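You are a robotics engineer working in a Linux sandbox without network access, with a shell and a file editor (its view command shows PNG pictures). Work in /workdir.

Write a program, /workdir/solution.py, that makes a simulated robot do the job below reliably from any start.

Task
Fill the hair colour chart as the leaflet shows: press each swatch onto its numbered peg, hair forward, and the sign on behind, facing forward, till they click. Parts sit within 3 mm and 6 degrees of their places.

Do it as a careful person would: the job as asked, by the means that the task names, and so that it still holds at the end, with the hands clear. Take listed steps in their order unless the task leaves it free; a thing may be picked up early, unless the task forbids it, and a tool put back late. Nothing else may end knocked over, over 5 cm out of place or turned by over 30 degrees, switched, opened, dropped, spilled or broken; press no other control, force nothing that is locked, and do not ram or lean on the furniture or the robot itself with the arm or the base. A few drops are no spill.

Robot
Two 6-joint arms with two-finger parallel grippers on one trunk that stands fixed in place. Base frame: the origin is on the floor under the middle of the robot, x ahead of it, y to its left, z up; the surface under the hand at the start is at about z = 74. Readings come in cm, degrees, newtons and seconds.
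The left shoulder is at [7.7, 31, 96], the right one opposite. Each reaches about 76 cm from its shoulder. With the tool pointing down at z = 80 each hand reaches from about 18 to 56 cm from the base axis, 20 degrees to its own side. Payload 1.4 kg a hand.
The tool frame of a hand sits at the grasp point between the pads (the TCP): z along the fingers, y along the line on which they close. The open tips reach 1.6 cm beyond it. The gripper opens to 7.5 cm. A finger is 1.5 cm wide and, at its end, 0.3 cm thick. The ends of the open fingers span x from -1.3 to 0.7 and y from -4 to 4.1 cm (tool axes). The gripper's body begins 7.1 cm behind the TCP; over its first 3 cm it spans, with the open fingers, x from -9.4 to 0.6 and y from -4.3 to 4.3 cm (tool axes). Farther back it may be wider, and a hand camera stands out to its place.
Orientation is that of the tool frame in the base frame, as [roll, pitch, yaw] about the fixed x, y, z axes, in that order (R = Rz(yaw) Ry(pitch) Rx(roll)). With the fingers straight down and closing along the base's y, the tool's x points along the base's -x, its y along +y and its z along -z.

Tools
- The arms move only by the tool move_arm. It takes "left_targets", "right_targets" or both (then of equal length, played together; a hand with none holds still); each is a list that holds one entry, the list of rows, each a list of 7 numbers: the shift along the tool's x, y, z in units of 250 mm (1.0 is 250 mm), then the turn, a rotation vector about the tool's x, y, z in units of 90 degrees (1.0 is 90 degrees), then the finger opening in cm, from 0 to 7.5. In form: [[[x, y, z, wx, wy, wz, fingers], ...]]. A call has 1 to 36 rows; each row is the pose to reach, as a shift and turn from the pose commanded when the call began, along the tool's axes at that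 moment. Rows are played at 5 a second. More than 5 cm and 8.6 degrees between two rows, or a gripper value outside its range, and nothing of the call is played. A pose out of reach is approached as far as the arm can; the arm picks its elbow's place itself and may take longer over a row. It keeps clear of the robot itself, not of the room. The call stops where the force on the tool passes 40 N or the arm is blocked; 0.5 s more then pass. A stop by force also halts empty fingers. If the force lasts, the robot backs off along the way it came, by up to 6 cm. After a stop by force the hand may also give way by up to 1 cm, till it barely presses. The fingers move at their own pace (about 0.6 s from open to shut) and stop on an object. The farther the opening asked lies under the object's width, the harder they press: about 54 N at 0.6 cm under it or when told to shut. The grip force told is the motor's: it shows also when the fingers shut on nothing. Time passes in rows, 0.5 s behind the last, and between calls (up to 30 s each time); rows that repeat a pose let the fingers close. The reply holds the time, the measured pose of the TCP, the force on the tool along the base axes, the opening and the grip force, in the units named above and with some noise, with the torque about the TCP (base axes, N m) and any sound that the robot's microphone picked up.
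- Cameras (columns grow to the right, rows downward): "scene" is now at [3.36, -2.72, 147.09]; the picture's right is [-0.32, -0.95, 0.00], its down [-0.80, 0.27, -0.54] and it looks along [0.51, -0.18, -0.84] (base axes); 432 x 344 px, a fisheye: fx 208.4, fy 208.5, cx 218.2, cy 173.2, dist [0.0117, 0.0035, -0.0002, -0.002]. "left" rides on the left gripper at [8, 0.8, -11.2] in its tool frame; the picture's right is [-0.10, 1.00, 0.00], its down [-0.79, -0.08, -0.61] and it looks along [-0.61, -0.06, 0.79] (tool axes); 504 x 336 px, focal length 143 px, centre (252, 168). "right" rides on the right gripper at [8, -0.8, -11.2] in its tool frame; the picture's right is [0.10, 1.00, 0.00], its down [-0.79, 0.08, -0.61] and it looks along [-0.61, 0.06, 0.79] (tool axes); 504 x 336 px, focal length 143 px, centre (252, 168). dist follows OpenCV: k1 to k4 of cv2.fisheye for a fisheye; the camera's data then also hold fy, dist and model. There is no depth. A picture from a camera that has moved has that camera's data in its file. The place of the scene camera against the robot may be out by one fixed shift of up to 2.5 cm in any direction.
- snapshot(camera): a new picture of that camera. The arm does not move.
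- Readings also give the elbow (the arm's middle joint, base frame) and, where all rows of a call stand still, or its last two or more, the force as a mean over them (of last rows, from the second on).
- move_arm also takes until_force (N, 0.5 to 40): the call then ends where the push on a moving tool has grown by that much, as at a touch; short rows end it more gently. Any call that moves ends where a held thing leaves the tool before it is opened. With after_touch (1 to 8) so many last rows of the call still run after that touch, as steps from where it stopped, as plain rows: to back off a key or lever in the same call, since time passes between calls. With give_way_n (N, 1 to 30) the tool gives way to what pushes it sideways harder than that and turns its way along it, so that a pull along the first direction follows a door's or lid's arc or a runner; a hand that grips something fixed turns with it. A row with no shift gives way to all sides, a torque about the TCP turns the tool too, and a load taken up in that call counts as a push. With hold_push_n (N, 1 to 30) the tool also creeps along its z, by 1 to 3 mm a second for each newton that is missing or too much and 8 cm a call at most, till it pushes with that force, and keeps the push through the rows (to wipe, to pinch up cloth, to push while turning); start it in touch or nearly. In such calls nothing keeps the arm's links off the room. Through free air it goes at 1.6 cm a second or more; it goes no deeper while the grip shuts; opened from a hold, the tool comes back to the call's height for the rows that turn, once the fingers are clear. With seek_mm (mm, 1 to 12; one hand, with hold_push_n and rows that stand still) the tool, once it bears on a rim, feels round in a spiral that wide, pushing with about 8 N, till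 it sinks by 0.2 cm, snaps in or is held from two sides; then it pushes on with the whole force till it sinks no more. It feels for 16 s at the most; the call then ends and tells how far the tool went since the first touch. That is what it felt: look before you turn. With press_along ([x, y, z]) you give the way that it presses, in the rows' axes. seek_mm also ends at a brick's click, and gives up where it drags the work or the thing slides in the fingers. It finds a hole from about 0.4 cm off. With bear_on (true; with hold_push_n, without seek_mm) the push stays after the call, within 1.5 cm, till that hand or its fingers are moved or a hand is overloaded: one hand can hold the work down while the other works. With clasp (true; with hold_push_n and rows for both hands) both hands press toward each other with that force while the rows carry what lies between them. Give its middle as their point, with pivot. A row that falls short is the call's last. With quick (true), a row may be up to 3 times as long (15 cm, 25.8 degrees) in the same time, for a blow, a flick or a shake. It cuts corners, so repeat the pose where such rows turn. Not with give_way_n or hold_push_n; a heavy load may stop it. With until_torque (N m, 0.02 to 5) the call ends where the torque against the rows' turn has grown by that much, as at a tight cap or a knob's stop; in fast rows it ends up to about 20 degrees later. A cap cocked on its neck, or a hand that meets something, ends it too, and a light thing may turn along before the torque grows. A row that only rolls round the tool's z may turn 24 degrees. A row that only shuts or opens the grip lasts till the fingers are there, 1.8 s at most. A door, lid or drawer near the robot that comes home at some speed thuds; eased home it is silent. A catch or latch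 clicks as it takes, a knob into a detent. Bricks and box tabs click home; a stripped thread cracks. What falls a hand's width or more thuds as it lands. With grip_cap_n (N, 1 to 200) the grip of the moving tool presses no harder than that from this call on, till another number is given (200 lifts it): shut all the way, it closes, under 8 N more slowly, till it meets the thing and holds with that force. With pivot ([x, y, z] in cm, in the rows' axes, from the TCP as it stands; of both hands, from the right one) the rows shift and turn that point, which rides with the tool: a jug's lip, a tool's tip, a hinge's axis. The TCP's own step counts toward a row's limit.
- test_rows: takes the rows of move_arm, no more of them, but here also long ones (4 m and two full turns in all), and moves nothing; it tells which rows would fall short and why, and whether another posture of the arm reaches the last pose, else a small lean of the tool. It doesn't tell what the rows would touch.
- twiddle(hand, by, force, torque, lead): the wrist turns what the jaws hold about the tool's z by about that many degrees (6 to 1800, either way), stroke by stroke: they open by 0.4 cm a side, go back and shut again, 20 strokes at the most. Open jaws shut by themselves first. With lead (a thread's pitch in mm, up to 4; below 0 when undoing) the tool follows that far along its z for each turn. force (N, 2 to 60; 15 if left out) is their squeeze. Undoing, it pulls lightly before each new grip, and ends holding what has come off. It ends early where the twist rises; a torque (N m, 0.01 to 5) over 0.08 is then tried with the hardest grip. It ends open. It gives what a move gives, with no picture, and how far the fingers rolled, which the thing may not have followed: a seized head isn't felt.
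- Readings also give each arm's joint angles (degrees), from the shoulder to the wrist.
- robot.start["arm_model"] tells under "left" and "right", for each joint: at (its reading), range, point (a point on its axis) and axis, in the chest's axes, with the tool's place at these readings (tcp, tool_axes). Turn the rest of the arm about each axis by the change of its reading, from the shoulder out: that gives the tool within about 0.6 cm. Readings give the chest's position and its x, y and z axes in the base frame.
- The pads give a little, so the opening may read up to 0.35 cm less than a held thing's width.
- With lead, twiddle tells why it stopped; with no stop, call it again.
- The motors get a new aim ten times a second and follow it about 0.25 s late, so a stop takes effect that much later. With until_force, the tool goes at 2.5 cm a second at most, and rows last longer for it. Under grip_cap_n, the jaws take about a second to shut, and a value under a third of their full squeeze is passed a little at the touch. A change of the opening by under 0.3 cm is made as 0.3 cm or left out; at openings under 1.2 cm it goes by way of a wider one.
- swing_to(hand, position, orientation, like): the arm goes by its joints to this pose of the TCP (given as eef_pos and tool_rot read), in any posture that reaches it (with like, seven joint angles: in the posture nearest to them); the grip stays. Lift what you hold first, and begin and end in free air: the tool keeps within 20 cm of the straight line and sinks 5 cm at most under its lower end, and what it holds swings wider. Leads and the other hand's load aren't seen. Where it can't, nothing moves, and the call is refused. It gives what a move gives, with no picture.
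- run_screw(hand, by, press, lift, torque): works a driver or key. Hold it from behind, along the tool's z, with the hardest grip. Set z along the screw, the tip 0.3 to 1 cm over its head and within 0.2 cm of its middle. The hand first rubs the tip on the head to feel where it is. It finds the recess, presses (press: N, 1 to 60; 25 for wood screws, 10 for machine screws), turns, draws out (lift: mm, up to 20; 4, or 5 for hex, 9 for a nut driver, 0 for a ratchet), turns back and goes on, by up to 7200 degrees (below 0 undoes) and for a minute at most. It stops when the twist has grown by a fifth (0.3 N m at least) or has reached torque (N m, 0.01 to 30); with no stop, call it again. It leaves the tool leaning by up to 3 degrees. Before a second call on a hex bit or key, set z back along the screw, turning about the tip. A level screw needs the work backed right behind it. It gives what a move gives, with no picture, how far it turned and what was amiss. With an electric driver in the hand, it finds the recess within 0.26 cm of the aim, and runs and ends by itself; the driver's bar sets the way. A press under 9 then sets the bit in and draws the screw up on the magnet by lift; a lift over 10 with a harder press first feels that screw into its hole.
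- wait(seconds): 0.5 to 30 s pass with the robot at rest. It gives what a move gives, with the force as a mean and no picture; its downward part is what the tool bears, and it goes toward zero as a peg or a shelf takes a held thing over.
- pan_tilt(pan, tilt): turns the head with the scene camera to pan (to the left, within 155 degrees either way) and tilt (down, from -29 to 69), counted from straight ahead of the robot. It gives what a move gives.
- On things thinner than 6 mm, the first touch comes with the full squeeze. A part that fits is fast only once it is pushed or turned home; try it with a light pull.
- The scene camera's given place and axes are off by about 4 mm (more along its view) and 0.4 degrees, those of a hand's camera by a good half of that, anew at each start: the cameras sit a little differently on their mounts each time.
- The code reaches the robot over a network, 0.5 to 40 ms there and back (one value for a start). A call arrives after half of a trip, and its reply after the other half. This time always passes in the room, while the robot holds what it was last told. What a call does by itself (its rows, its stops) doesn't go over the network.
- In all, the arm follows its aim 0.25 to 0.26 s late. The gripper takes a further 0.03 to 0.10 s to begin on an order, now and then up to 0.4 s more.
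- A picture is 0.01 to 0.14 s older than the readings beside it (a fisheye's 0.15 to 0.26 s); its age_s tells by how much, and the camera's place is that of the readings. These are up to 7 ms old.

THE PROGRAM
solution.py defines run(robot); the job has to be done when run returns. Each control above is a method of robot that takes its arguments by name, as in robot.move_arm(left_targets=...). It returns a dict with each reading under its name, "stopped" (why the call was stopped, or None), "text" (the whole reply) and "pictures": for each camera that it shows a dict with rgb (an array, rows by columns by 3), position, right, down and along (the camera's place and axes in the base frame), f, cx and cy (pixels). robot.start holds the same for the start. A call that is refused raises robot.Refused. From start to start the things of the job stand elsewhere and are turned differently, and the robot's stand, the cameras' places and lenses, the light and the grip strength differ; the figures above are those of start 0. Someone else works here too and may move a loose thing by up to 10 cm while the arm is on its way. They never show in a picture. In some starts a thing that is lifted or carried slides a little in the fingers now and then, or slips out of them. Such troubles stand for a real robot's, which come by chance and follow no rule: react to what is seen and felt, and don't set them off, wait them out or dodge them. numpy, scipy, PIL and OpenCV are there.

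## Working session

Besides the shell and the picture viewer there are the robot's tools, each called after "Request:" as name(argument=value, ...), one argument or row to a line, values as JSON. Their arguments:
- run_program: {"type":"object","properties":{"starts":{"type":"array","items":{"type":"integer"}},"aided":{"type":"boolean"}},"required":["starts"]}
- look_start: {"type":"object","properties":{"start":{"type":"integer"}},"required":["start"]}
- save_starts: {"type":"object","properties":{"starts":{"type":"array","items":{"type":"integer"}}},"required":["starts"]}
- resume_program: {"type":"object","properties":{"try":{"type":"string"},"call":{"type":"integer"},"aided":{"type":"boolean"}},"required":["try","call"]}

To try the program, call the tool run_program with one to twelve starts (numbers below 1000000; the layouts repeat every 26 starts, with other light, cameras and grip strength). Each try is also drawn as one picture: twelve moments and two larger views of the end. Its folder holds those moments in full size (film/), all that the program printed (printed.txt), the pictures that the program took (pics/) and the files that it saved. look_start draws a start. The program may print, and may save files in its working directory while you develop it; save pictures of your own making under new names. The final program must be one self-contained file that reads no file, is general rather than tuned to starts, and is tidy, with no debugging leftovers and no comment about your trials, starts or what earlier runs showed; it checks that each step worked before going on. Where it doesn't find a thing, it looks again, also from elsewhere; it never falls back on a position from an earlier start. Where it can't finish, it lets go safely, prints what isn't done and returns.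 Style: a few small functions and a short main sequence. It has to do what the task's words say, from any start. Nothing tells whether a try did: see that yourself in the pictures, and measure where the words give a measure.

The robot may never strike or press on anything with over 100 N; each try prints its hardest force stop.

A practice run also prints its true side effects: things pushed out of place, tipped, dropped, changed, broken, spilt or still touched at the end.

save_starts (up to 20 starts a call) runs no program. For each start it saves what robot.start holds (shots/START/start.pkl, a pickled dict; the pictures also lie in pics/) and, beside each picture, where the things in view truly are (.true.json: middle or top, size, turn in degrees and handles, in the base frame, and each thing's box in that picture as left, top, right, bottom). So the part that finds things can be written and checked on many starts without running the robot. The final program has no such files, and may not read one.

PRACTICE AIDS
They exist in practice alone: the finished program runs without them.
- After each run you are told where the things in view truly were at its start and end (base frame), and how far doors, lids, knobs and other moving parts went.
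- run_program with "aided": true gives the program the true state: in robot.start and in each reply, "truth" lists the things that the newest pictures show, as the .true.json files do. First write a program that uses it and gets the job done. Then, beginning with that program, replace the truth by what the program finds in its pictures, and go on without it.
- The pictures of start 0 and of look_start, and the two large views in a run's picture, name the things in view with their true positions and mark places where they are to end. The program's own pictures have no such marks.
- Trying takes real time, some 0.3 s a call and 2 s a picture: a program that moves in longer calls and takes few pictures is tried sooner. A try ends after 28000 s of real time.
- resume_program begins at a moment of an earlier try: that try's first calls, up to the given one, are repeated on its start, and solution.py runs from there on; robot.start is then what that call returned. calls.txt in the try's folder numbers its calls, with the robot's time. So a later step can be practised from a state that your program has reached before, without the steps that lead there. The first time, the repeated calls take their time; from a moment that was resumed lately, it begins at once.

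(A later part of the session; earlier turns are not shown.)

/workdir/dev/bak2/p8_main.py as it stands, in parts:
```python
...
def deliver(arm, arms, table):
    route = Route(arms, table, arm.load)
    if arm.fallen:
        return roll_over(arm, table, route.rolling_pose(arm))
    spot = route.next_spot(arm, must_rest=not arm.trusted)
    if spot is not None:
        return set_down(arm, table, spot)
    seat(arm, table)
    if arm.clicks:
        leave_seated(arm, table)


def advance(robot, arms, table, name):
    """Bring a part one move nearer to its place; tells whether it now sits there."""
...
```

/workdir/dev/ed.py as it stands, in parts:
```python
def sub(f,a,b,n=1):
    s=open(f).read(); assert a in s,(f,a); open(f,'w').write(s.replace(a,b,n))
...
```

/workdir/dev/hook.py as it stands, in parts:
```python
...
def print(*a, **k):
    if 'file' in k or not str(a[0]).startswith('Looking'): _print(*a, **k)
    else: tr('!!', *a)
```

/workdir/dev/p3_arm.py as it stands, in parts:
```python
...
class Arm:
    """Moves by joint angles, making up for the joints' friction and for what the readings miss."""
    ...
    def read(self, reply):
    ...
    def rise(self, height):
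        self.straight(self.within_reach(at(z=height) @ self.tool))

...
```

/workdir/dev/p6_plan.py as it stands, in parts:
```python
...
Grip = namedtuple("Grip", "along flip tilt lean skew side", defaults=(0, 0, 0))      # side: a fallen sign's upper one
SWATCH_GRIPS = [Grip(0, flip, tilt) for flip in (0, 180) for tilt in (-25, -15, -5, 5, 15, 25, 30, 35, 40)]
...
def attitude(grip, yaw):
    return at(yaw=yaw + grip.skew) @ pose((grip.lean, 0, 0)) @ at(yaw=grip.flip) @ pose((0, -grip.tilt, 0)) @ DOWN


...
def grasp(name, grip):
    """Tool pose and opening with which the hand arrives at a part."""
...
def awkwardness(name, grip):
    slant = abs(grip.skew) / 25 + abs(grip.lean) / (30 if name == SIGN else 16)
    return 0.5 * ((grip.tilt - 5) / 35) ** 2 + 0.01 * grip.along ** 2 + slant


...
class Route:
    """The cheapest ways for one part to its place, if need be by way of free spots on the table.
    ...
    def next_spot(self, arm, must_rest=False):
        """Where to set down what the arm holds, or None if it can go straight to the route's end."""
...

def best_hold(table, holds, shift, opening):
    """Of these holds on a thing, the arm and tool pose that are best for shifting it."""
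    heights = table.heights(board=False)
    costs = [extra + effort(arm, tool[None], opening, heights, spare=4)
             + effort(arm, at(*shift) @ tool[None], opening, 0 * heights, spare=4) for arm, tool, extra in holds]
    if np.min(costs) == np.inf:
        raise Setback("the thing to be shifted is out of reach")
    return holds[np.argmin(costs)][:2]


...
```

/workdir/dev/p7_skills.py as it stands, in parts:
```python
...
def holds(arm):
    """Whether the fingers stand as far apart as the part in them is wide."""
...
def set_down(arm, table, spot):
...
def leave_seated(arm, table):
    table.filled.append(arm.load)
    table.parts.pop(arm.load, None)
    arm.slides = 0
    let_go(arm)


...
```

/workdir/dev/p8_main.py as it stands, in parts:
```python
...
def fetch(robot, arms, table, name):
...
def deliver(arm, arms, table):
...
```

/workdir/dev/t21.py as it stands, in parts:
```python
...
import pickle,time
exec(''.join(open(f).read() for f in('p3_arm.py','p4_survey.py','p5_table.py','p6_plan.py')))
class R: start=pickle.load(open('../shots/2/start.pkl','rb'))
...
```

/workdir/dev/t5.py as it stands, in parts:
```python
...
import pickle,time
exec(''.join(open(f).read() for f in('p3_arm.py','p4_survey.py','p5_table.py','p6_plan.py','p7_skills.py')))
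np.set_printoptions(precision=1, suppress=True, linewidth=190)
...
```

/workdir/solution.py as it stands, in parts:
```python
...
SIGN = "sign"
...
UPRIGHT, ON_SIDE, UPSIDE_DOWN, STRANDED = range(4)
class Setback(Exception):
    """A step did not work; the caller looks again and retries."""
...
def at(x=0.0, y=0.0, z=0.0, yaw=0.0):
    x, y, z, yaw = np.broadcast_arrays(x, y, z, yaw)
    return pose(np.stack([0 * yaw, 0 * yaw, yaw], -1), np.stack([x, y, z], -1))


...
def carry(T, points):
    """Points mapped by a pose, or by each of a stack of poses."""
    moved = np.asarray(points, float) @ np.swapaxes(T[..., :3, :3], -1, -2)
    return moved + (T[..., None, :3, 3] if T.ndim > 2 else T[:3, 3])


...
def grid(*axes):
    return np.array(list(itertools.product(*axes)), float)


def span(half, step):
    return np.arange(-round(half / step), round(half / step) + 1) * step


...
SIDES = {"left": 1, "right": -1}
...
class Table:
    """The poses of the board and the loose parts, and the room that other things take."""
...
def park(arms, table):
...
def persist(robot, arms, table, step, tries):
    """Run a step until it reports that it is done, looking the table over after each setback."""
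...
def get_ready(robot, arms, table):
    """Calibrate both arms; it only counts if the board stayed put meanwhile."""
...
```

View /workdir/dev/ends048.png

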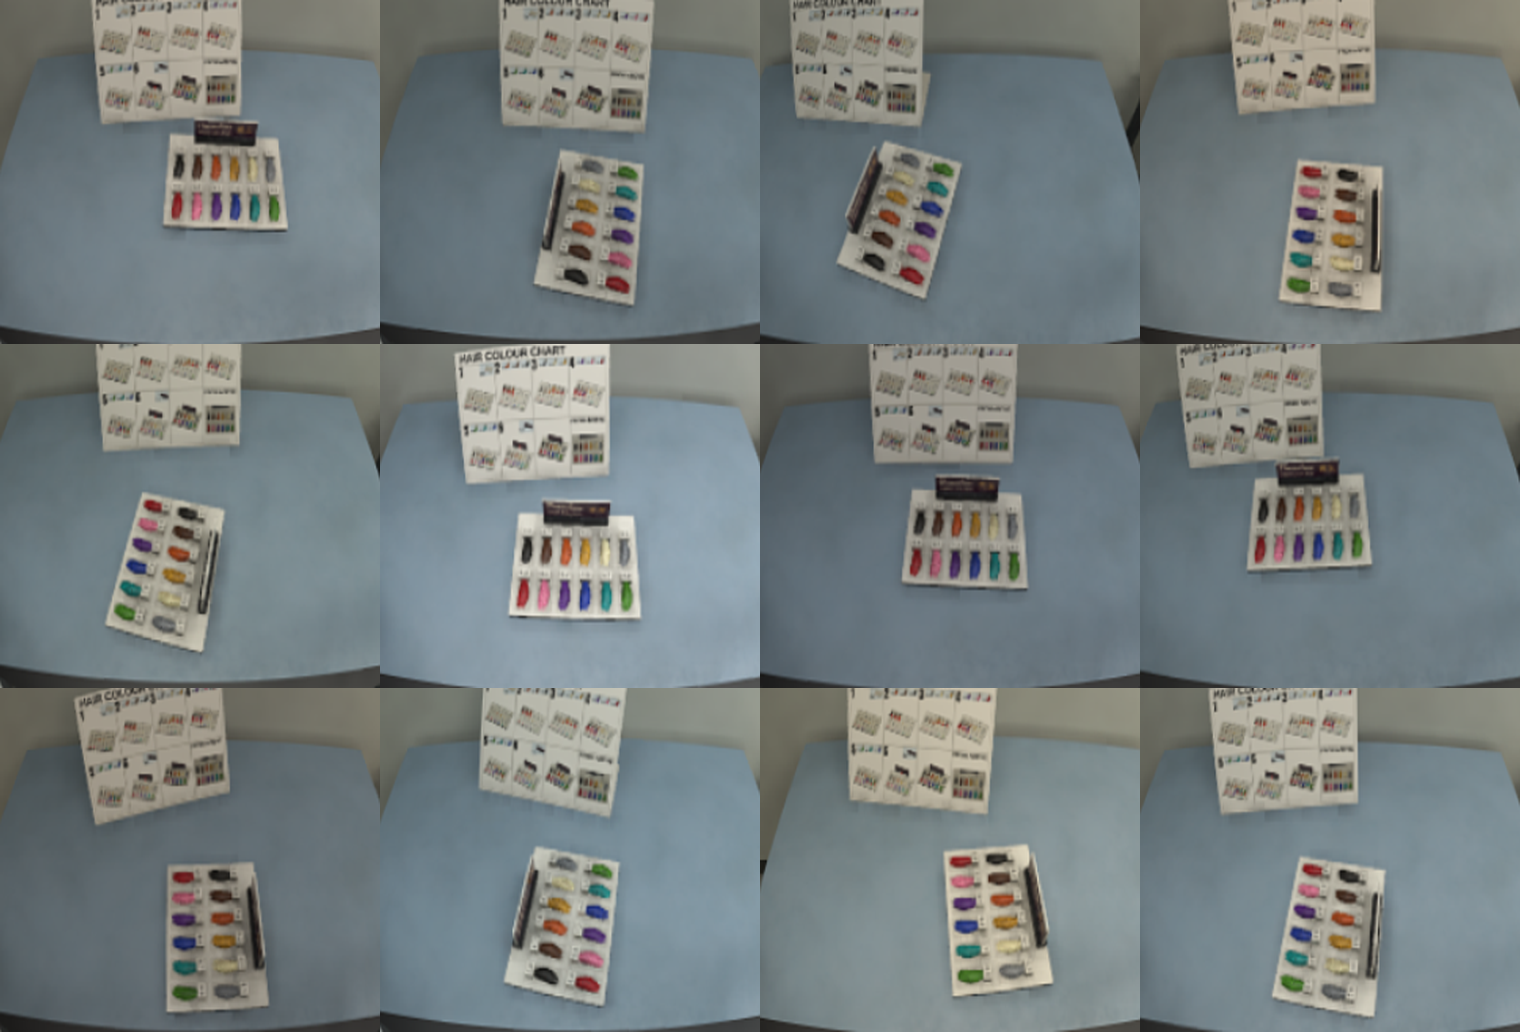

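```bash
cd /workdir; sed -n 1050,1330p solution.py
```

```text
    arm.glide([np.clip(arm.joints_for(T), JOINT_LOW - 1, JOINT_HIGH + 1) for T in options[index, lifts]], opening)


def park(arms, table):
    for arm in arms:
        if not arm.parked:
            side = SIDES[arm.side]
            travel(arm, table, at(24, 48 * side, 96, 45 * side) @ DOWN)
            arm.rest()
            arm.parked = True


def see_board(arm, table, view):
    """The board's pose as this view shows it; the table's entry follows."""
    seated = [name for name in table.filled if name != SIGN]
    load = part_hulls(arm.load, arm.tool @ arm.held) if arm.load else []
    view = view.without(table.hulls([arm.load, *seated]) + load)
    edges, poses = board_edges(view, table.board, table.filled), around(table.board, 0.9, 2, 3)
    start = poses[np.argmax(view.edge_scores(poses, edges, 1.5))]
    fit = view.fit(table.board, edges, (0.4, 0.4, 2, 0.5, 0.5, 0.25), start, (4, 3, 2, 1.5))
    if fit.share < 0.6 or fit.count < 30:
        raise Setback("the board is not where it was")
    table.board = levelled(fit.pose, BOARD_Z)
    return fit.pose


def along_table(T, spread):
    """A fit's spread, given along the table's axes, in the frame T."""
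    return np.sqrt(np.square(np.reshape(spread, (2, 3))) @ np.square(T[:3, :3])).ravel()


def fit_part(view, name, T, posture):
    edges = part_edges(name, view.eye(T), posture)
    poses = around(T, 2.5, 8, 8) if name == SIGN else around(T, 1.5, 24, 6)
    start = poses[np.argmax(view.edge_scores(poses, edges, 1.2))]
    return view.fit(T, edges, along_table(T, (0.5, 0.5, 10, 1, 1, 0.15)), start)


def shows_socket(view, T):
    """Whether the clip's upper face bears the dark slot instead of a number."""
    points = grid(span(1, 0.1), span(0.6, 0.1), [CLIP_SIZE[2]])
    slot = (np.abs(points[:, :2]) < (0.75, 0.35)).all(1)
    return np.corrcoef(sample(view.grey, view.project(T, drooped(points))), slot)[0, 1] < -0.72


def find_swatch(view, table, name):
    """Posture and pose of a loose swatch: its colours tell roughly where it is, its clip's edges exactly."""
    T, near = table.parts[name], copy.copy(view)
    near.hidden = view.hidden | 1 - view.covered([carry(T, corners((0, 0, 0), (22, 22, 0)))], 15)
    colours, view = Colours(near, table), view.without(table.hulls(but=table.parts))
    T, score = colours.refine(name, T, ((3, 30, 6), (0.5, 6, 3)))
    fits = [fit_part(view, name, T, posture) for posture in (UPRIGHT, ON_SIDE, UPSIDE_DOWN)]
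    if table.postures[name] != STRANDED:
        if fits[UPSIDE_DOWN].share > 0.65 and shows_socket(view, fits[UPSIDE_DOWN].pose):
            return UPSIDE_DOWN, fits[UPSIDE_DOWN].pose
        if score > 0.1 and fits[ON_SIDE].share > max(fits[UPRIGHT].share + 0.1, 0.8):
            return ON_SIDE, fits[ON_SIDE].pose
        if score > 0.1 and fits[UPRIGHT].share > 0.65:
            if colours.hair_name(name, T) != name:
                raise Setback(f"another swatch lies where the {name} was")
            return UPRIGHT, fits[UPRIGHT].pose
    # By its colour a clip does not stand out from the white board, so it may be at the hair's other end.
    reverse = colours.refine(name, T @ at(y=-7.4, yaw=180), ((1.5, 24, 4),))[0]
    ends = [(fit, T) for fit in fits]
    ends += [(fit_part(view, name, reverse, posture), reverse) for posture in (UPRIGHT, ON_SIDE)]
    fit, T = max(ends, key=lambda end: end[0].count - 15 * sum(gap(end[1], miss)[0] < 2.5 for miss in table.misses))
    if fit.count < 17 and score < 0.1:
        raise Setback(f"the {name} is not where it was")
    return STRANDED, T if fit.count < 17 else fit.pose


def find_sign(view, table):
    guesses = table.parts[SIGN] @ inv(SIGN_POSTURES[table.postures[SIGN]]) @ SIGN_POSTURES
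    fits = [fit_part(view, SIGN, T, posture) for posture, T in enumerate(guesses)]
    posture = int(np.argmax(np.add([fit.share for fit in fits], (0.1, 0, 0))))
    if fits[posture].share < 0.65:
        raise Setback("the sign is not where it was")
    return posture, fits[posture].pose


def find_part(view, table, name):
    """Search the hand camera's view for a loose part near where it was last seen; the table's entries follow."""
    table.postures[name], table.parts[name] = find_sign(view, table) if name == SIGN else find_swatch(view, table, name)
    return table.parts[name]


def check_part(view, name, T, posture):
    """A closer look at a part just found; in the hand's shadow the earlier pose may be the better one."""
    fit = view.fit(T, part_edges(name, view.eye(T), posture), along_table(T, (0.3, 0.3, 2, 0.2, 0.2, 0.1)))
    if fit.share < 0.45:
        raise Setback(f"the {name} has been moved")
    return fit.pose if fit.share > 0.8 else T


def holds(arm):
    """Whether the fingers stand as far apart as the part in them is wide."""
    if arm.posture == STRANDED:
        return 1.2 < arm.opening < 3.1
    if arm.load == SIGN and arm.posture != UPRIGHT:
        return 1.4 < arm.opening < 2.4
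    return abs(arm.opening - (CLIP_SIZE[2] if arm.posture == ON_SIDE else WIDTH[arm.load == SIGN])) < 0.35


def has_slid(arm, view):
    """Whether the held clip shows elsewhere than it did when the fingers closed."""
    clip = carry(arm.tool @ arm.held, corners((0, 0, 0.1), (1.9, 1.6, 1.6)))
    x, y, width, height = cv2.boundingRect(view.covered([clip]))
    then, now = (np.log(v.grey + 15) - cv2.GaussianBlur(np.log(v.grey + 15), (0, 0), 2) for v in (arm.as_taken, view))
    match = cv2.matchTemplate(now[y - 14:y + height + 14, x:x + width], then[y:y + height, x:x + width],
                              cv2.TM_CCOEFF_NORMED)
    return max(match.max(), 0.35) > match[12:17].max() + 0.1


def see_load(arm, view):
    """Check that the part is still in the hand; it is no longer trusted once it has slid."""
    if not holds(arm):
        raise Setback(f"the {arm.load} is not in the hand")
    if arm.load == SIGN:
        T = arm.tool @ arm.held
        firm, loose = (view.fit(T, part_edges(SIGN, view.eye(T)), spread, reaches=(5, 4, 3, 2, 1.5))
                       for spread in ((0.3, 1, 0.3, 0.3, 0.05, 0.03), (0.3, 5, 0.3, 0.5, 0.05, 0.5)))
        turned = gap(T, loose.pose)[1]
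        fit = loose if turned > 2.5 else firm
        slid = fit.share < 0.6 or turned > 8
        arm.held = arm.held if slid else inv(arm.tool) @ fit.pose
    else:
        slid = has_slid(arm, view)
    if slid and arm.slides < 2:        # shadows can feign a slide, so not for ever
        arm.trusted, arm.slides = False, arm.slides + 1


def calibration_poses(arm, table, count):
    """Joint positions, as unlike each other as can be, from which the hand camera sees the board."""
    low, high = (28, -10, 81, -130, -12, -15), (62, 40, 87, 130, 12, 40)
    x, y, z, yaw, lean, tilt = np.random.default_rng(round(arm.reply["t"])).uniform(low, high, (6000, 6)).T
    tools = at(x, y * SIDES[arm.side], z, yaw) @ pose(np.c_[lean, -tilt, 0 * x]) @ DOWN
    right, down, depth = carry(inv(tools @ arm.mount), [table.board[:3, 3]])[:, 0].T
    good = (depth > 13) & (depth < 28) & (np.abs(right) < 0.9 * depth) & (np.abs(down / depth + 0.35) < 0.35)
    good &= effort(arm, tools, 7.5, cv2.dilate(table.heights(), disk(10)) + 2, spare=4) < 0.6
    q = arm.joints_for(tools[good])
    chosen = [q[0]]
    while len(chosen) < count:
        distances = np.linalg.norm((q - np.array(chosen)[:, None]) * (1.5, 1, 0.7, 1, 1, 0.6), axis=2)
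        chosen.append(q[np.argmax(distances.min(0))])
    return chosen


def calibrate(arm, table):
    """Learn where the hand truly is by looking at the board from many postures."""
    todo, sightings, misfits = calibration_poses(arm, table, 10), [], []
    fingers_found, board = False, table.board
    while todo:
        travel(arm, table, arm.true_pose(todo.pop(np.argmin([np.abs(q - arm.q).max() for q in todo]))), 7.5)
        fingers_found = fingers_found or arm.find_fingers()
        view, spread = arm.look(), (5, 5, 5, 4, 4, 3)
        edges = board_edges(view, board, table.filled)
        poses = view.camera @ pose(grid(span(10, 1), span(10, 1), span(6, 3))) @ inv(view.camera) @ board
        fit = view.fit(board, edges, spread, poses[np.argmax(view.edge_scores(poses, edges[::3], 2))], (8, 6, 4, 3, 2))
        fit = view.fit(fit.pose, board_edges(view, fit.pose, table.filled), spread)
        if fingers_found and fit.share > 0.7 and fit.count > 150:
            sightings.append((arm.q, arm.lag, board @ inv(fit.pose) @ arm.tool))
            misfits = arm.calibrate(sightings)
    if len(misfits) < 6 or np.sort(misfits)[-2] > 0.35:
        raise Setback(f"the {arm.side} arm's views of the board do not agree")


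# ---------------------------------------------------------------- handling the parts

def in_line(held):
    """A part's pose in the tool frame once the pads have turned and centred it."""
    across = np.argmax(np.abs(held[1, :3]))
    axis = held[:3, across]
    turn, centre = np.cross(axis, (0, np.sign(axis[1]), 0)), carry(held, (0, 0, PINCH_HEIGHT[across == 1]))
    sine = np.linalg.norm(turn) + 1e-9
    return pose(turn / sine * np.degrees(np.arcsin(sine)), centre * (1, 0, 1)) @ at(*-centre) @ held


def tip_into_hand(arm, T, grip):
    """Draw the far sign's top towards the robot till the fingers can close on it; returns its new pose."""
    for angle in np.arange(5, 0.7 * abs(grip.lean), 5):
        arm.straight(T @ hook(grip, angle)[0])
    T = T @ tipped(grip, abs(grip.lean))
    arm.straight(T @ grasp(SIGN, grip._replace(lean=0))[0], 0.6 * arm.opening)
    return T


def approach(arm, table, name, T, tool):
    """Lower the open fingers round a part, looking once more on the way; returns the part's pose."""
    posture = table.postures[name]
    arm.straight(arm.within_reach(at(z=3.5) @ T @ tool))
    if posture == STRANDED:     # the fingers stay above the pegs, and may come to rest on other swatches
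        T = at(z=0.25) @ T
    else:
        T = check_part(arm.look(), name, T, posture)
    arm.settle(arm.within_reach(at(z=1.7 if name != SIGN and posture == UPRIGHT else 2.8) @ T @ tool), 0.25)
    if arm.settle(T @ tool, 0.25, 2 if posture == STRANDED else 4) > 0.55 and posture != STRANDED:
        raise Setback(f"the fingers do not get to the {name}")
    return T


def pick(arm, table, name, grip):
    """Close the fingers on a part; tells False if the closer look shows that it needs another grasp."""
    (tool, opening), posture = grasp(name, grip), table.postures[name]
    planned = table.parts[name]
    travel(arm, table, at(z=7) @ planned @ tool, opening)
    T = find_part(arm.look(), table, name)
    turned = gap(planned, T)[1] > (8 if grip.lean or grip.skew else 45)
    if turned or table.postures[name] != posture or joint_margin(arm.joints_for(T @ tool)) < -2:
        return False
    T = approach(arm, table, name, T, tool)
    if name == SIGN and posture == UPRIGHT and grip.lean:
        T = tip_into_hand(arm, T, grip)
    if name != SIGN and grip.lean:      # the lower finger has to stay on the table, or the upper one misses the clip
        arm.glide([arm.joints_to(at(z=-0.035 * abs(grip.lean)) @ T @ tool)] * 2, 3.6, 0)
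        arm.play([arm.aim] * 3, 0)
    arm.set_grip(0)
    arm.load, arm.held, arm.source, arm.posture, arm.clicks = name, in_line(inv(arm.tool) @ T), T, posture, 0
    if name != SIGN and not holds(arm):
        arm.posture = STRANDED
    if not holds(arm):
        table.misses.append(T)
        raise Setback(f"the fingers missed the {name}")
    arm.as_taken, arm.trusted = arm.look(), not grip.lean and arm.posture != STRANDED
    return True


def drag_nearer(arms, table, name):
    """Lay the shut fingers on a far part that no grasp reaches, and draw it in."""
    T, top = table.parts[name], (0, 0, SIGN_HEIGHT - 2.5 if name == SIGN else CLIP_SIZE[2])
    far = min(np.linalg.norm((T - arm.home)[:2, 3]) for arm in arms) > 50
    if not far or table.postures[name] == (UPRIGHT if name == SIGN else STRANDED):
        raise Setback(f"no grasp brings the {name} to its place")
    way = (35, np.copysign(38, T[1, 3])) - T[:2, 3]
    shift = 8 * way / np.linalg.norm(way)
    holds = [(arm, at(*carry(T, top), yaw) @ attitude(Grip(0, flip, 0, lean), -90) @ at(z=-1.6), lean / 100)
             for arm in arms for yaw, flip, lean in grid(span(45, 15), (0, 180), np.arange(15, 60, 5))]
    arm, tool = best_hold(table, holds, shift, 0)
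    park([other for other in arms if other is not arm], table)
    travel(arm, table, at(z=6) @ tool, 3)
    tool = at(*carry(find_part(arm.look(), table, name), top) - carry(T, top)) @ tool
    arm.straight(at(z=1) @ tool, 0)
    table.stale = True
    for T in (tool, at(*shift) @ tool):
        arm.straight(T, lead=yielding(arm.q) @ (0, 0, -4))
    arm.rise(5)


def let_go(arm):
    is_sign, arm.load = arm.load == SIGN, None
    arm.set_grip(arm.opening + 1.1)
    arm.rise(4.5 if is_sign else 3.5)


def topple(arm, table, spot):
    """Stand a fallen swatch on its hair, a little past upright, and let it tip over."""
    tool = spot @ TOPPLING[arm.posture] @ inv(arm.held)
    travel(arm, table, at(z=3) @ tool)
    arm.settle(tool, 0.3, 2)
    table.parts.pop(arm.load, None)
    arm.load = None
    arm.set_grip(7.5)
    arm.rise(6)


def hand_over(giver, table, T, taker, grip):
    """Hold the fallen sign upright in the air and take its panel with the other hand."""
    travel(giver, table, T @ inv(giver.held))
    giver.settle(T @ inv(giver.held), 0.3, 2)
    if not holds(giver):
        raise Setback("the sign is not in the hand")
    table.parts[SIGN], table.postures[SIGN] = giver.tool @ giver.held, UPRIGHT
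    if not pick(taker, table, SIGN, grip):
        raise Setback("the sign has turned in the hand")
    giver.load = None
    giver.set_grip(SIGN_FOOT[2] + 1.5)
    giver.straight(giver.tool @ at(z=-4))
    taker.rise(3.5)
    park([giver], table)


def set_down(arm, table, spot):
```

```bash
cd /workdir; sed -n 1330,1600p solution.py
```

```text
def set_down(arm, table, spot):
    name, tool = arm.load, spot @ inv(arm.held)
    travel(arm, table, at(z=3.5) @ tool)
    arm.straight(at(z=1) @ tool)
    arm.glide([arm.joints_to(at(z=z) @ tool) for z in (0.7, 0.4, 0.15, -0.1)])
    if arm.posture == STRANDED:
        table.parts.pop(name, None)
    else:
        table.parts[name], table.postures[name] = levelled(arm.tool @ arm.held, TABLE_Z), arm.posture
    let_go(arm)


def see_place(arm, table):
    view = arm.look()
    see_load(arm, view)
    return see_board(arm, table, view) @ at(*PLACES[arm.load])


def height_over(arm, place):
    return (inv(place) @ arm.tool @ arm.held)[2, 3]


def drop_onto_peg(arm, place):
    """Lower the part, circling lightly if it bears on the peg; tells whether it went down over it."""
    def path(points):
        return [arm.joints_to(place @ at(*point) @ inv(arm.held)) for point in points]

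    arm.glide(path([(0, 0, z) for z in (1.2, 0.9, 0.5, 0.1)]))
    for radius in (0.5, 0.8):
        if height_over(arm, place) > 0.3 and not arm.clicks:
            turn = np.linspace(0, 8 * np.pi, 34)
            reach = radius * np.sin(turn / 8)
            arm.glide(path(np.c_[reach * np.cos(turn), reach * np.sin(turn), 0 * turn + 0.2]))
    _, ahead, height = (inv(place) @ arm.tool @ arm.held)[:3, 3]
    return height < PEG_TOP - 0.3 and abs(ahead) < 0.45      # farther off, it has gone down beside the peg


def pressing_force(q, newtons, slack):
    """A downward force, slanted just enough that the soft arm's aim need not lead it too far."""
    give, down = jacobian(q) @ yielding(q), np.array([0, 0, -newtons])
    forces = down + np.outer(np.linspace(0, 1, 21), [*np.linalg.lstsq(give[:, :2], -give @ down, rcond=None)[0], 0])
    leads, allowed = np.linalg.norm(forces @ give.T, axis=1), slack + 0.25 * np.linalg.norm(forces, axis=1)
    return forces[np.argmin(np.maximum(leads, allowed))]


def press(arm, place):
    """Push harder and harder until the part clicks, and again with more slant if the arm is stopped."""
    q = arm.joints_for(at(z=-height_over(arm, place)) @ arm.tool)
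    for slack in (5.5, 3):
        with contextlib.suppress(Setback):
            for newtons in (7, 13, 18, 22, 26, 29, 32):
                if not arm.clicks:
                    arm.glide([q], lead=yielding(q) @ pressing_force(q, newtons, slack))
            break
    arm.play([arm.q])


def seat(arm, table):
    """Bring the part over its peg and press it on; one that does not click has to be grasped anew."""
    travel(arm, table, at(z=3.5) @ table.place(arm.load) @ inv(arm.held))
    place = see_place(arm, table)
    for nudge in (0, 0, 0.2, -0.2):
        if arm.trusted:
            arm.trusted = arm.settle(place @ at(0, nudge, 1.6) @ inv(arm.held), 0.2) < 1.2
            place = see_place(arm, table)
        if not arm.trusted:
            break
        if drop_onto_peg(arm, place @ at(0, nudge)) or arm.clicks:
            press(arm, place)
            break
        arm.rise(1.2)
    arm.trusted = False
    leave_seated(arm, table) if arm.clicks else arm.rise(1.2)


def leave_seated(arm, table):
    table.filled.append(arm.load)
    table.parts.pop(arm.load, None)
    arm.slides = 0
    let_go(arm)


# ---------------------------------------------------------------- sliding the board

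def keep_low(arm, T):
    """A finger creeps up the edge that it pushes: draw it back and down to T before it slips over."""
    if (arm.tool - T)[2, 3] > 0.35:
        arm.glide([arm.joints_for(T)])
    if (arm.tool - T)[2, 3] > 0.55:
        raise Setback("the fingers have come onto the board")


def slide_board(arms, table, way, length, lift):
    """Move the tools along the table with just the force that the board needs, easing its weight."""
    starts, table.stale = [arm.tool for arm in arms], True
    newtons, done = 4.0, np.zeros(len(arms))
    with contextlib.suppress(Setback):
        while done.mean() < length - 0.4 and newtons < 18 and not any(arm.pops for arm in arms):
            before = done
            for arm, start, own in zip(arms, starts, before):
                keep_low(arm, at(*way * (own - 0.8)) @ start)
                q = arm.joints_for(at(*way * min(before.mean() + 1.5, length)) @ start)
                arm.glide([q], lead=yielding(q) @ np.r_[way, lift] * (newtons + before.mean() - own))
            done = np.array([(arm.tool - start)[:2, 3] @ way for arm, start in zip(arms, starts)])
            newtons += 1.0 * (done.mean() < before.mean() + 0.5)
    for arm in arms:
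        arm.play([arm.q])
    table.board = at(*way * done.mean()) @ table.board


def pull_board(arms, table, shift):
    """Draw the board nearer by a free peg that lies ahead of its middle."""
    way = shift / np.linalg.norm(shift)
    free = [PLACES[name] for name in SWATCHES if name not in table.filled] + [*SIGN_PEGS]
    pegs = [table.board @ at(*peg) @ at(z=-0.3) for peg in free]
    leads = np.array([(peg - table.board)[:2, 3] for peg in pegs])
    swerving = 0.4 * np.abs(leads @ (way[1], -way[0])) - 0.1 * leads @ way
    holds = [(arm, peg @ grasp(None, grip)[0], cost + awkwardness(None, grip))
             for arm in arms for peg, cost in zip(pegs, swerving) for grip in SWATCH_GRIPS]
    arm, tool = best_hold(table, holds, shift + way, 3)
    park([other for other in arms if other is not arm], table)
    travel(arm, table, at(z=4) @ tool, 3)
    hold = inv(table.board) @ tool
    tool = see_board(arm, table, arm.look()) @ hold
    arm.settle(at(z=1.2) @ tool, 0.2)
    arm.settle(tool, 0.15, 2)
    arm.set_grip(0)
    if abs(arm.opening - PEG_SIZE[0]) > 0.3:
        raise Setback("the fingers missed the peg")
    slide_board([arm], table, way, np.linalg.norm(shift) + 1, 0.4)
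    arm.set_grip(3)
    arm.rise(4)


def push_board_back(arms, table):
    """Push the board to where it stood, with a hand at each end of its near edge: one alone is too weak."""
    way = near_edge(table.board)[0][:2, 0]
    length = (table.home - table.board)[:2, 3] @ way + 1.8
    if length < 3:
        raise Setback("the board has gone sideways")
    for arm, hold in [best_hold(table, pushing_holds(arm, table.board), length * way, 0) for arm in arms]:
        tool = at(*-1.2 * way) @ hold
        travel(arm, table, at(z=4) @ tool, 0)
        arm.straight(at(z=2) @ tool)
        if arm.settle(tool, 0.2, 2) > 0.8:
            raise Setback("the fingers do not get to the board's edge")
    slide_board(arms, table, way, length, 0)
    for arm in arms:
        arm.straight(at(*-way, 4) @ arm.tool)


# ---------------------------------------------------------------- the job

def look_over(robot, arms, table, needed=()):
    """Park the arms and map the table, from further head positions if something is missing."""
    park(arms, table)
    wanted = [name for name in PLACES if name not in table.filled + [arm.load for arm in arms]]
    for pan, tilt in HEAD_VIEWS:
        robot.pan_tilt(pan=pan, tilt=tilt)
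        robot.wait(seconds=0.5)
        with contextlib.suppress(Setback):
            table.survey(robot.snapshot(camera="scene")["pictures"]["scene"], wanted)
            if all(name in table.parts for name in needed if name in wanted):
                return
    raise Setback(f"the head camera does not find {', '.join(needed) or 'the board'}")


def back_off(arms, table):
    """After a setback: open a hand that holds nothing loose, and lift it clear."""
    for arm in arms:
        with contextlib.suppress(Setback):
            if arm.load and arm.clicks:
                leave_seated(arm, table)
            if not holds(arm):
                arm.load = None
            if not arm.parked:
                arm.set_grip(0 if arm.load else max(arm.opening + 1, 3))
                arm.rise(5)


def persist(robot, arms, table, step, tries):
    """Run a step until it reports that it is done, looking the table over after each setback."""
    for _ in range(tries):
        try:
            if table.stale:
                look_over(robot, arms, table)
            if step():
                return True
        except (Setback, robot.Refused) as setback:
            print(f"Looking again: {setback}")
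            back_off(arms, table)
            table.stale = True
    return False


def get_ready(robot, arms, table):
    """Calibrate both arms; it only counts if the board stayed put meanwhile."""
    board = table.board
    for arm in arms:
        calibrate(arm, table)
        park([arm], table)
    look_over(robot, arms, table)
    return gap(board, table.board)[0] < 0.6


def fetch(robot, arms, table, name):
    if name not in table.parts:
        look_over(robot, arms, table, [name])
    shift = board_shift(arms, table, [part for part in PLACES if part not in table.filled])
    if shift.any() and table.pulls < 3:
        table.pulls += 1
        pull_board(arms, table, shift)
    else:
        posture = table.postures[name]
        if name == SIGN and posture != UPRIGHT:
            arm, grip = fallen_sign_grasp(arms, table)
        else:
            arm, grip = Route(arms, table, name, posture).first_grasp(table.parts[name])
        if arm is None:
            return drag_nearer(arms, table, name)
        park([other for other in arms if other is not arm], table)
        if pick(arm, table, name, grip):
            arm.rise(3.5)


def deliver(arm, arms, table):
    if arm.load == SIGN and arm.posture != UPRIGHT:
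        return hand_over(arm, table, *Route(arms, table, SIGN).meeting(arm))
    route = Route(arms, table, arm.load, arm.posture)
    spot = route.next_spot(arm, must_rest=not arm.trusted)
    if spot is not None:
        set_down(arm, table, spot)
    elif arm.posture in TOPPLING:
        topple(arm, table, route.toppling_spot(arm))
    else:
        seat(arm, table)


def advance(robot, arms, table, name):
    """Bring a part one move nearer to its place; tells whether it now sits there."""
    if name not in table.filled:
        holder = next((arm for arm in arms if arm.load), None)
        deliver(holder, arms, table) if holder else fetch(robot, arms, table, name)
    return name in table.filled


def tidy_up(arms, table):
    """Set down what is still held and put the board back; tells whether all that is done."""
    for arm in arms:
        if arm.load == SIGN and arm.posture != UPRIGHT:
            set_down(arm, table, arm.source)
        elif arm.load:
            set_down(arm, table, Route(arms, table, arm.load).next_spot(arm, must_rest=True))
    astray = gap(table.board, table.home)[0] > 4.3
    if astray:
        push_board_back(arms, table)
    return not astray


def run(robot):
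    arms, table = [Arm(robot, side) for side in SIDES], Table()
    if persist(robot, arms, table, lambda: get_ready(robot, arms, table), 4):
        for name in PLACES:
            if not persist(robot, arms, table, lambda: advance(robot, arms, table, name), 30):
                break
    tidy = persist(robot, arms, table, lambda: tidy_up(arms, table), 6)
    with contextlib.suppress(Setback, robot.Refused):
        park(arms, table)
    undone = [name for name in PLACES if name not in table.filled] + ["putting the board back"] * (not tidy)
    undone += ["a part that was heard to come loose"] * any(arm.pops for arm in arms)
    print(f"Not done: {', '.join(undone)}" if undone else "The chart is complete.")
```

```bash
cd /workdir/dev
cat ed.py; cat mk.sh; cat ex15.py
python3 - <<'E'
from ed import sub
sub('p8_main.py','''        deliver(holder, arms, table) if holder else fetch(robot, arms, table, name)
''','''        if holder:
            deliver(holder, arms, table)
        else:
            fetch(robot, arms, table, name)
''')
sub('p8_main.py','''def tidy_up(arms, table):
    """Set down what is still held and put the board back; tells whether all that is done."""
    for arm in arms:
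        if arm.load == SIGN and arm.posture != UPRIGHT:
            set_down(arm, table, arm.source)
        elif arm.load:
            set_down(arm, table, Route(arms, table, arm.load).next_spot(arm, must_rest=True))
''','''def resting_spot(arm, arms, table):
    """Where to leave a part that could not be seated: on a free spot, or else where it lay."""
    if arm.load != SIGN or arm.posture == UPRIGHT:
        with contextlib.suppress(Setback):
            return Route(arms, table, arm.load).next_spot(arm, must_rest=True)
    return arm.source


def tidy_up(arms, table):
    """Set down what is still held and put the board back; tells whether all that is done."""
    for arm in arms:
        if arm.load:
            set_down(arm, table, resting_spot(arm, arms, table))
''')
sub('p7_skills.py','''    leave_seated(arm, table) if arm.clicks else arm.rise(1.2)
''','''    if arm.clicks:
        leave_seated(arm, table)
    else:
        arm.rise(1.2)
''')
sub('p7_skills.py','''    holds = [(arm, at(*carry(T, top), yaw) @ attitude(Grip(0, flip, 0, lean), -90) @ at(z=-1.6), lean / 100)
             for arm in arms for yaw, flip, lean in grid(span(45, 15), (0, 180), np.arange(15, 60, 5))]
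    arm, tool = best_hold(table, holds, shift, 0)
''','''    options = [(arm, at(*carry(T, top), yaw) @ attitude(Grip(0, flip, 0, lean), -90) @ at(z=-1.6), lean / 100)
               for arm in arms for yaw, flip, lean in grid(span(45, 15), (0, 180), np.arange(15, 60, 5))]
    arm, tool = best_hold(table, options, shift, 0)
''')
sub('p7_skills.py','''    holds = [(arm, peg @ grasp(None, grip)[0], cost + awkwardness(None, grip))
             for arm in arms for peg, cost in zip(pegs, swerving) for grip in SWATCH_GRIPS]
    arm, tool = best_hold(table, holds, shift + way, 3)
''','''    options = [(arm, peg @ grasp(None, grip)[0], cost + awkwardness(None, grip))
               for arm in arms for peg, cost in zip(pegs, swerving) for grip in SWATCH_GRIPS]
    arm, tool = best_hold(table, options, shift + way, 3)
''')
sub('p6_plan.py','''def best_hold(table, holds, shift, opening):''','''def best_hold(table, options, shift, opening):''')
sub('p6_plan.py','''for arm, tool, extra in holds]''','''for arm, tool, extra in options]''')
sub('p6_plan.py','''    return holds[np.argmin(costs)][:2]''','''    return options[np.argmin(costs)][:2]''')
E
tail -c 200 p3_arm.py | cat -A | tail -4
```

```text
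def sub(f,a,b,n=1):
    s=open(f).read(); assert a in s,(f,a); open(f,'w').write(s.replace(a,b,n))
def between(f,a,b,new):
    s=open(f).read(); i=s.index(a); j=s.index(b,i) if b else len(s); open(f,'w').write(s[:i]+new+s[j:])
#!/bin/bash
cd /workdir/dev; cat "$@" > ../solution.py
def run(robot):
    arms, table = [Arm(robot, side) for side in SIDES], Table()
    persist(robot, arms, table, lambda: get_ready(robot, arms, table), 4)
    print(persist(robot, arms, table, lambda: fetch(robot, arms, table, SIGN) or any(a.load for a in arms), 3))
$
        self.error = least_squares(residuals, self.error, loss="soft_l1", f_scale=1.5, max_nfev=20).x$
        return np.linalg.norm(misfits(self.error)[:, 3:], axis=1)$
$
```

```bash
cd /workdir/dev; python3 - <<'E'
s=open('p3_arm.py').read().rstrip('\n')+'\n'; open('p3_arm.py','w').write(s)
E
cat > ex16.py <<'E'


def run(robot):
    arms, table = [Arm(robot, side) for side in SIDES], Table()
    persist(robot, arms, table, lambda: get_ready(robot, arms, table), 4)
    for name, no_room in (("black", False), ("chestnut", True), (SIGN, True)):
        persist(robot, arms, table, lambda: fetch(robot, arms, table, name) or any(a.load for a in arms), 4)
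        print("holding", [a.load for a in arms])
        if no_room:
            def fail(self, arm, must_rest=False):
                raise Setback("no room")
            Route.next_spot = fail
        print("tidy", persist(robot, arms, table, lambda: tidy_up(arms, table), 6), [a.load for a in arms])
    park(arms, table)
E
./mk.sh p[1-8]_*.py ex16.py hook.py; python3 -m py_compile ../solution.py && echo ok
```

```text
ok
```

Request:
run_program(
  starts=[9,16,7],
  aided=true,
)

```text
start 9: the program ran to its end; ended at 257 s after 144 calls; force stops 0; side effects: none; picture: runs/049_start9/film.png
truly, at the start (base frame, cm): colour chart board middle [41.8, -4.8, 75.1], turned -10.0 degrees; rose pink hair swatch middle [43.6, 15.5, 74.9], turned -70.0 degrees; copper hair swatch middle [35.0, 22.9, 74.9], turned -105.0 degrees; teal hair swatch middle [42.0, 29.5, 74.9], turned -80.0 degrees; platinum hair swatch middle [58.2, 15.8, 74.9], turned -136.0 degrees; cherry red hair swatch middle [50.7, 23.6, 74.9], turned -83.0 degrees; black hair swatch middle [61.7, 34.2, 74.9], turned -92.0 degrees; moss green hair swatch middle [47.6, -24.8, 74.9], turned -66.0 degrees; golden hair swatch middle [32.8, -29.3, 74.9], turned -91.0 degrees; violet hair swatch middle [36.0, -42.3, 74.9], turned -93.0 degrees; chestnut hair swatch middle [57.6, -26.1, 74.9], turned 128.0 degrees; ink blue hair swatch middle [56.4, -33.8, 74.9], turned -69.0 degrees; slate grey hair swatch middle [51.0, -41.9, 74.9], turned -77.0 degrees; hair colour sign middle [65.7, -32.1, 77.4], turned -82.0 degrees
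truly, at the end (base frame, cm): colour chart board middle [41.8, -4.8, 75.1], turned -10.0 degrees; rose pink hair swatch middle [43.6, 15.5, 74.9], turned -70.0 degrees; copper hair swatch middle [35.0, 22.9, 74.9], turned -105.0 degrees; teal hair swatch middle [42.0, 29.5, 74.9], turned -80.0 degrees; platinum hair swatch middle [58.2, 15.8, 74.9], turned -136.0 degrees; cherry red hair swatch middle [50.7, 23.6, 74.9], turned -83.0 degrees; black hair swatch middle [30.7, 15.3, 74.9], turned -30.0 degrees; moss green hair swatch middle [47.6, -24.8, 74.9], turned -66.0 degrees; golden hair swatch middle [32.8, -29.3, 74.9], turned -91.0 degrees; violet hair swatch middle [36.0, -42.3, 74.9], turned -93.0 degrees; chestnut hair swatch middle [57.6, -26.1, 74.9], turned 128.0 degrees; ink blue hair swatch middle [56.4, -33.8, 74.9], turned -69.0 degrees; slate grey hair swatch middle [51.0, -41.9, 74.9], turned -77.0 degrees; hair colour sign middle [65.3, -32.1, 77.4], turned -81.0 degrees
holding ['black', None]
tidy True [None, None]
holding [None, 'chestnut']
tidy True [None, None]
holding [None, 'sign']
tidy True [None, None]

start 16: the program ran to its end; ended at 254 s after 145 calls; force stops 0; side effects: none; picture: runs/049_start16/film.png
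truly, at the start (base frame, cm): colour chart board middle [37.8, -5.4, 75.1], turned -178.0 degrees; rose pink hair swatch middle [39.0, 14.8, 74.9], turned -84.0 degrees; copper hair swatch middle [35.3, 23.3, 74.9], turned -66.0 degrees; teal hair swatch middle [35.4, 34.9, 74.9], turned -93.0 degrees; platinum hair swatch middle [49.8, 17.2, 74.9], turned -132.0 degrees; cherry red hair swatch middle [50.0, 25.3, 74.9], turned -61.0 degrees; black hair swatch middle [59.8, 38.4, 74.9], turned 55.0 degrees; moss green hair swatch middle [44.7, -21.6, 74.9], turned -86.0 degrees; golden hair swatch middle [45.1, -27.4, 74.9], turned -79.0 degrees; violet hair swatch middle [46.1, -36.8, 74.9], turned -60.0 degrees; chestnut hair swatch middle [63.0, -18.5, 74.9], turned -115.0 degrees; ink blue hair swatch middle [57.1, -29.6, 74.9], turned -82.0 degrees; slate grey hair swatch middle [57.8, -35.7, 74.9], turned -83.0 degrees; hair colour sign middle [71.8, -21.8, 77.4], turned -84.0 degrees
truly, at the end (base frame, cm): colour chart board middle [37.8, -5.4, 75.1], turned -178.0 degrees; rose pink hair swatch middle [39.0, 14.8, 74.9], turned -84.0 degrees; copper hair swatch middle [35.3, 23.3, 74.9], turned -66.0 degrees; teal hair swatch middle [35.4, 34.9, 74.9], turned -93.0 degrees; platinum hair swatch middle [49.8, 17.2, 74.9], turned -132.0 degrees; cherry red hair swatch middle [50.0, 25.3, 74.9], turned -61.0 degrees; black hair swatch middle [31.7, 14.1, 74.9], turned 151.0 degrees; moss green hair swatch middle [44.7, -21.6, 74.9], turned -86.0 degrees; golden hair swatch middle [45.1, -27.4, 74.9], turned -79.0 degrees; violet hair swatch middle [46.1, -36.8, 74.9], turned -60.0 degrees; chestnut hair swatch middle [62.9, -18.6, 74.9], turned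 -116.0 degrees; ink blue hair swatch middle [57.1, -29.6, 74.9], turned -82.0 degrees; slate grey hair swatch middle [57.8, -35.7, 74.9], turned -83.0 degrees; hair colour sign middle [71.3, -21.8, 77.4], turned -84.0 degrees
holding ['black', None]
tidy True [None, None]
holding [None, 'chestnut']
tidy True [None, None]
holding [None, 'sign']
tidy True [None, None]

start 7: the program ran to its end; ended at 499 s after 254 calls; force stops 0; side effects: chart sign is still touched; picture: runs/049_start7/film.png
truly, at the start (base frame, cm): colour chart board middle [44.9, -0.1, 75.1], turned 94.0 degrees; rose pink hair swatch middle [45.6, 22.5, 74.9], turned -79.0 degrees; copper hair swatch middle [40.7, 28.0, 74.9], turned -96.0 degrees; teal hair swatch middle [43.7, 33.6, 74.9], turned -80.0 degrees; platinum hair swatch middle [60.4, 21.0, 74.9], turned -106.0 degrees; cherry red hair swatch middle [61.0, 28.0, 74.9], turned -94.0 degrees; black hair swatch middle [62.0, 39.0, 74.9], turned -102.0 degrees; moss green hair swatch middle [47.4, -20.9, 74.9], turned -65.0 degrees; golden hair swatch middle [39.7, -28.1, 74.9], turned -101.0 degrees; violet hair swatch middle [36.7, -36.6, 74.9], turned -86.0 degrees; chestnut hair swatch middle [58.4, -22.2, 74.9], turned -102.0 degrees; ink blue hair swatch middle [59.1, -28.4, 74.9], turned -98.0 degrees; slate grey hair swatch middle [48.5, -37.1, 74.9], turned -127.0 degrees; hair colour sign middle [72.2, -18.0, 74.8], turned 60.0 degrees
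truly, at the end (base frame, cm): colour chart board middle [37.2, 2.7, 75.1], turned 93.0 degrees; rose pink hair swatch middle [45.6, 22.5, 74.9], turned -79.0 degrees; copper hair swatch middle [40.7, 28.0, 74.9], turned -96.0 degrees; teal hair swatch middle [43.7, 33.6, 74.9], turned -80.0 degrees; platinum hair swatch middle [60.4, 21.0, 74.9], turned -106.0 degrees; cherry red hair swatch middle [61.0, 28.0, 74.9], turned -94.0 degrees; black hair swatch middle [31.3, -20.8, 74.9], turned -150.0 degrees; moss green hair swatch middle [47.4, -20.9, 74.9], turned -65.0 degrees; golden hair swatch middle [39.7, -28.1, 74.9], turned -101.0 degrees; violet hair swatch middle [36.7, -36.6, 74.9], turned -86.0 degrees; chestnut hair swatch middle [58.3, -22.3, 74.9], turned -102.0 degrees; ink blue hair swatch middle [59.1, -28.4, 74.9], turned -98.0 degrees; slate grey hair swatch middle [48.5, -37.1, 74.9], turned -127.0 degrees; hair colour sign middle [21.8, -48.7, 93.8], turned -44.0 degrees
holding ['black', None]
tidy True [None, None]
holding [None, 'chestnut']
tidy True [None, None]
holding [None, 'sign']
tidy False [None, 'sign']
```

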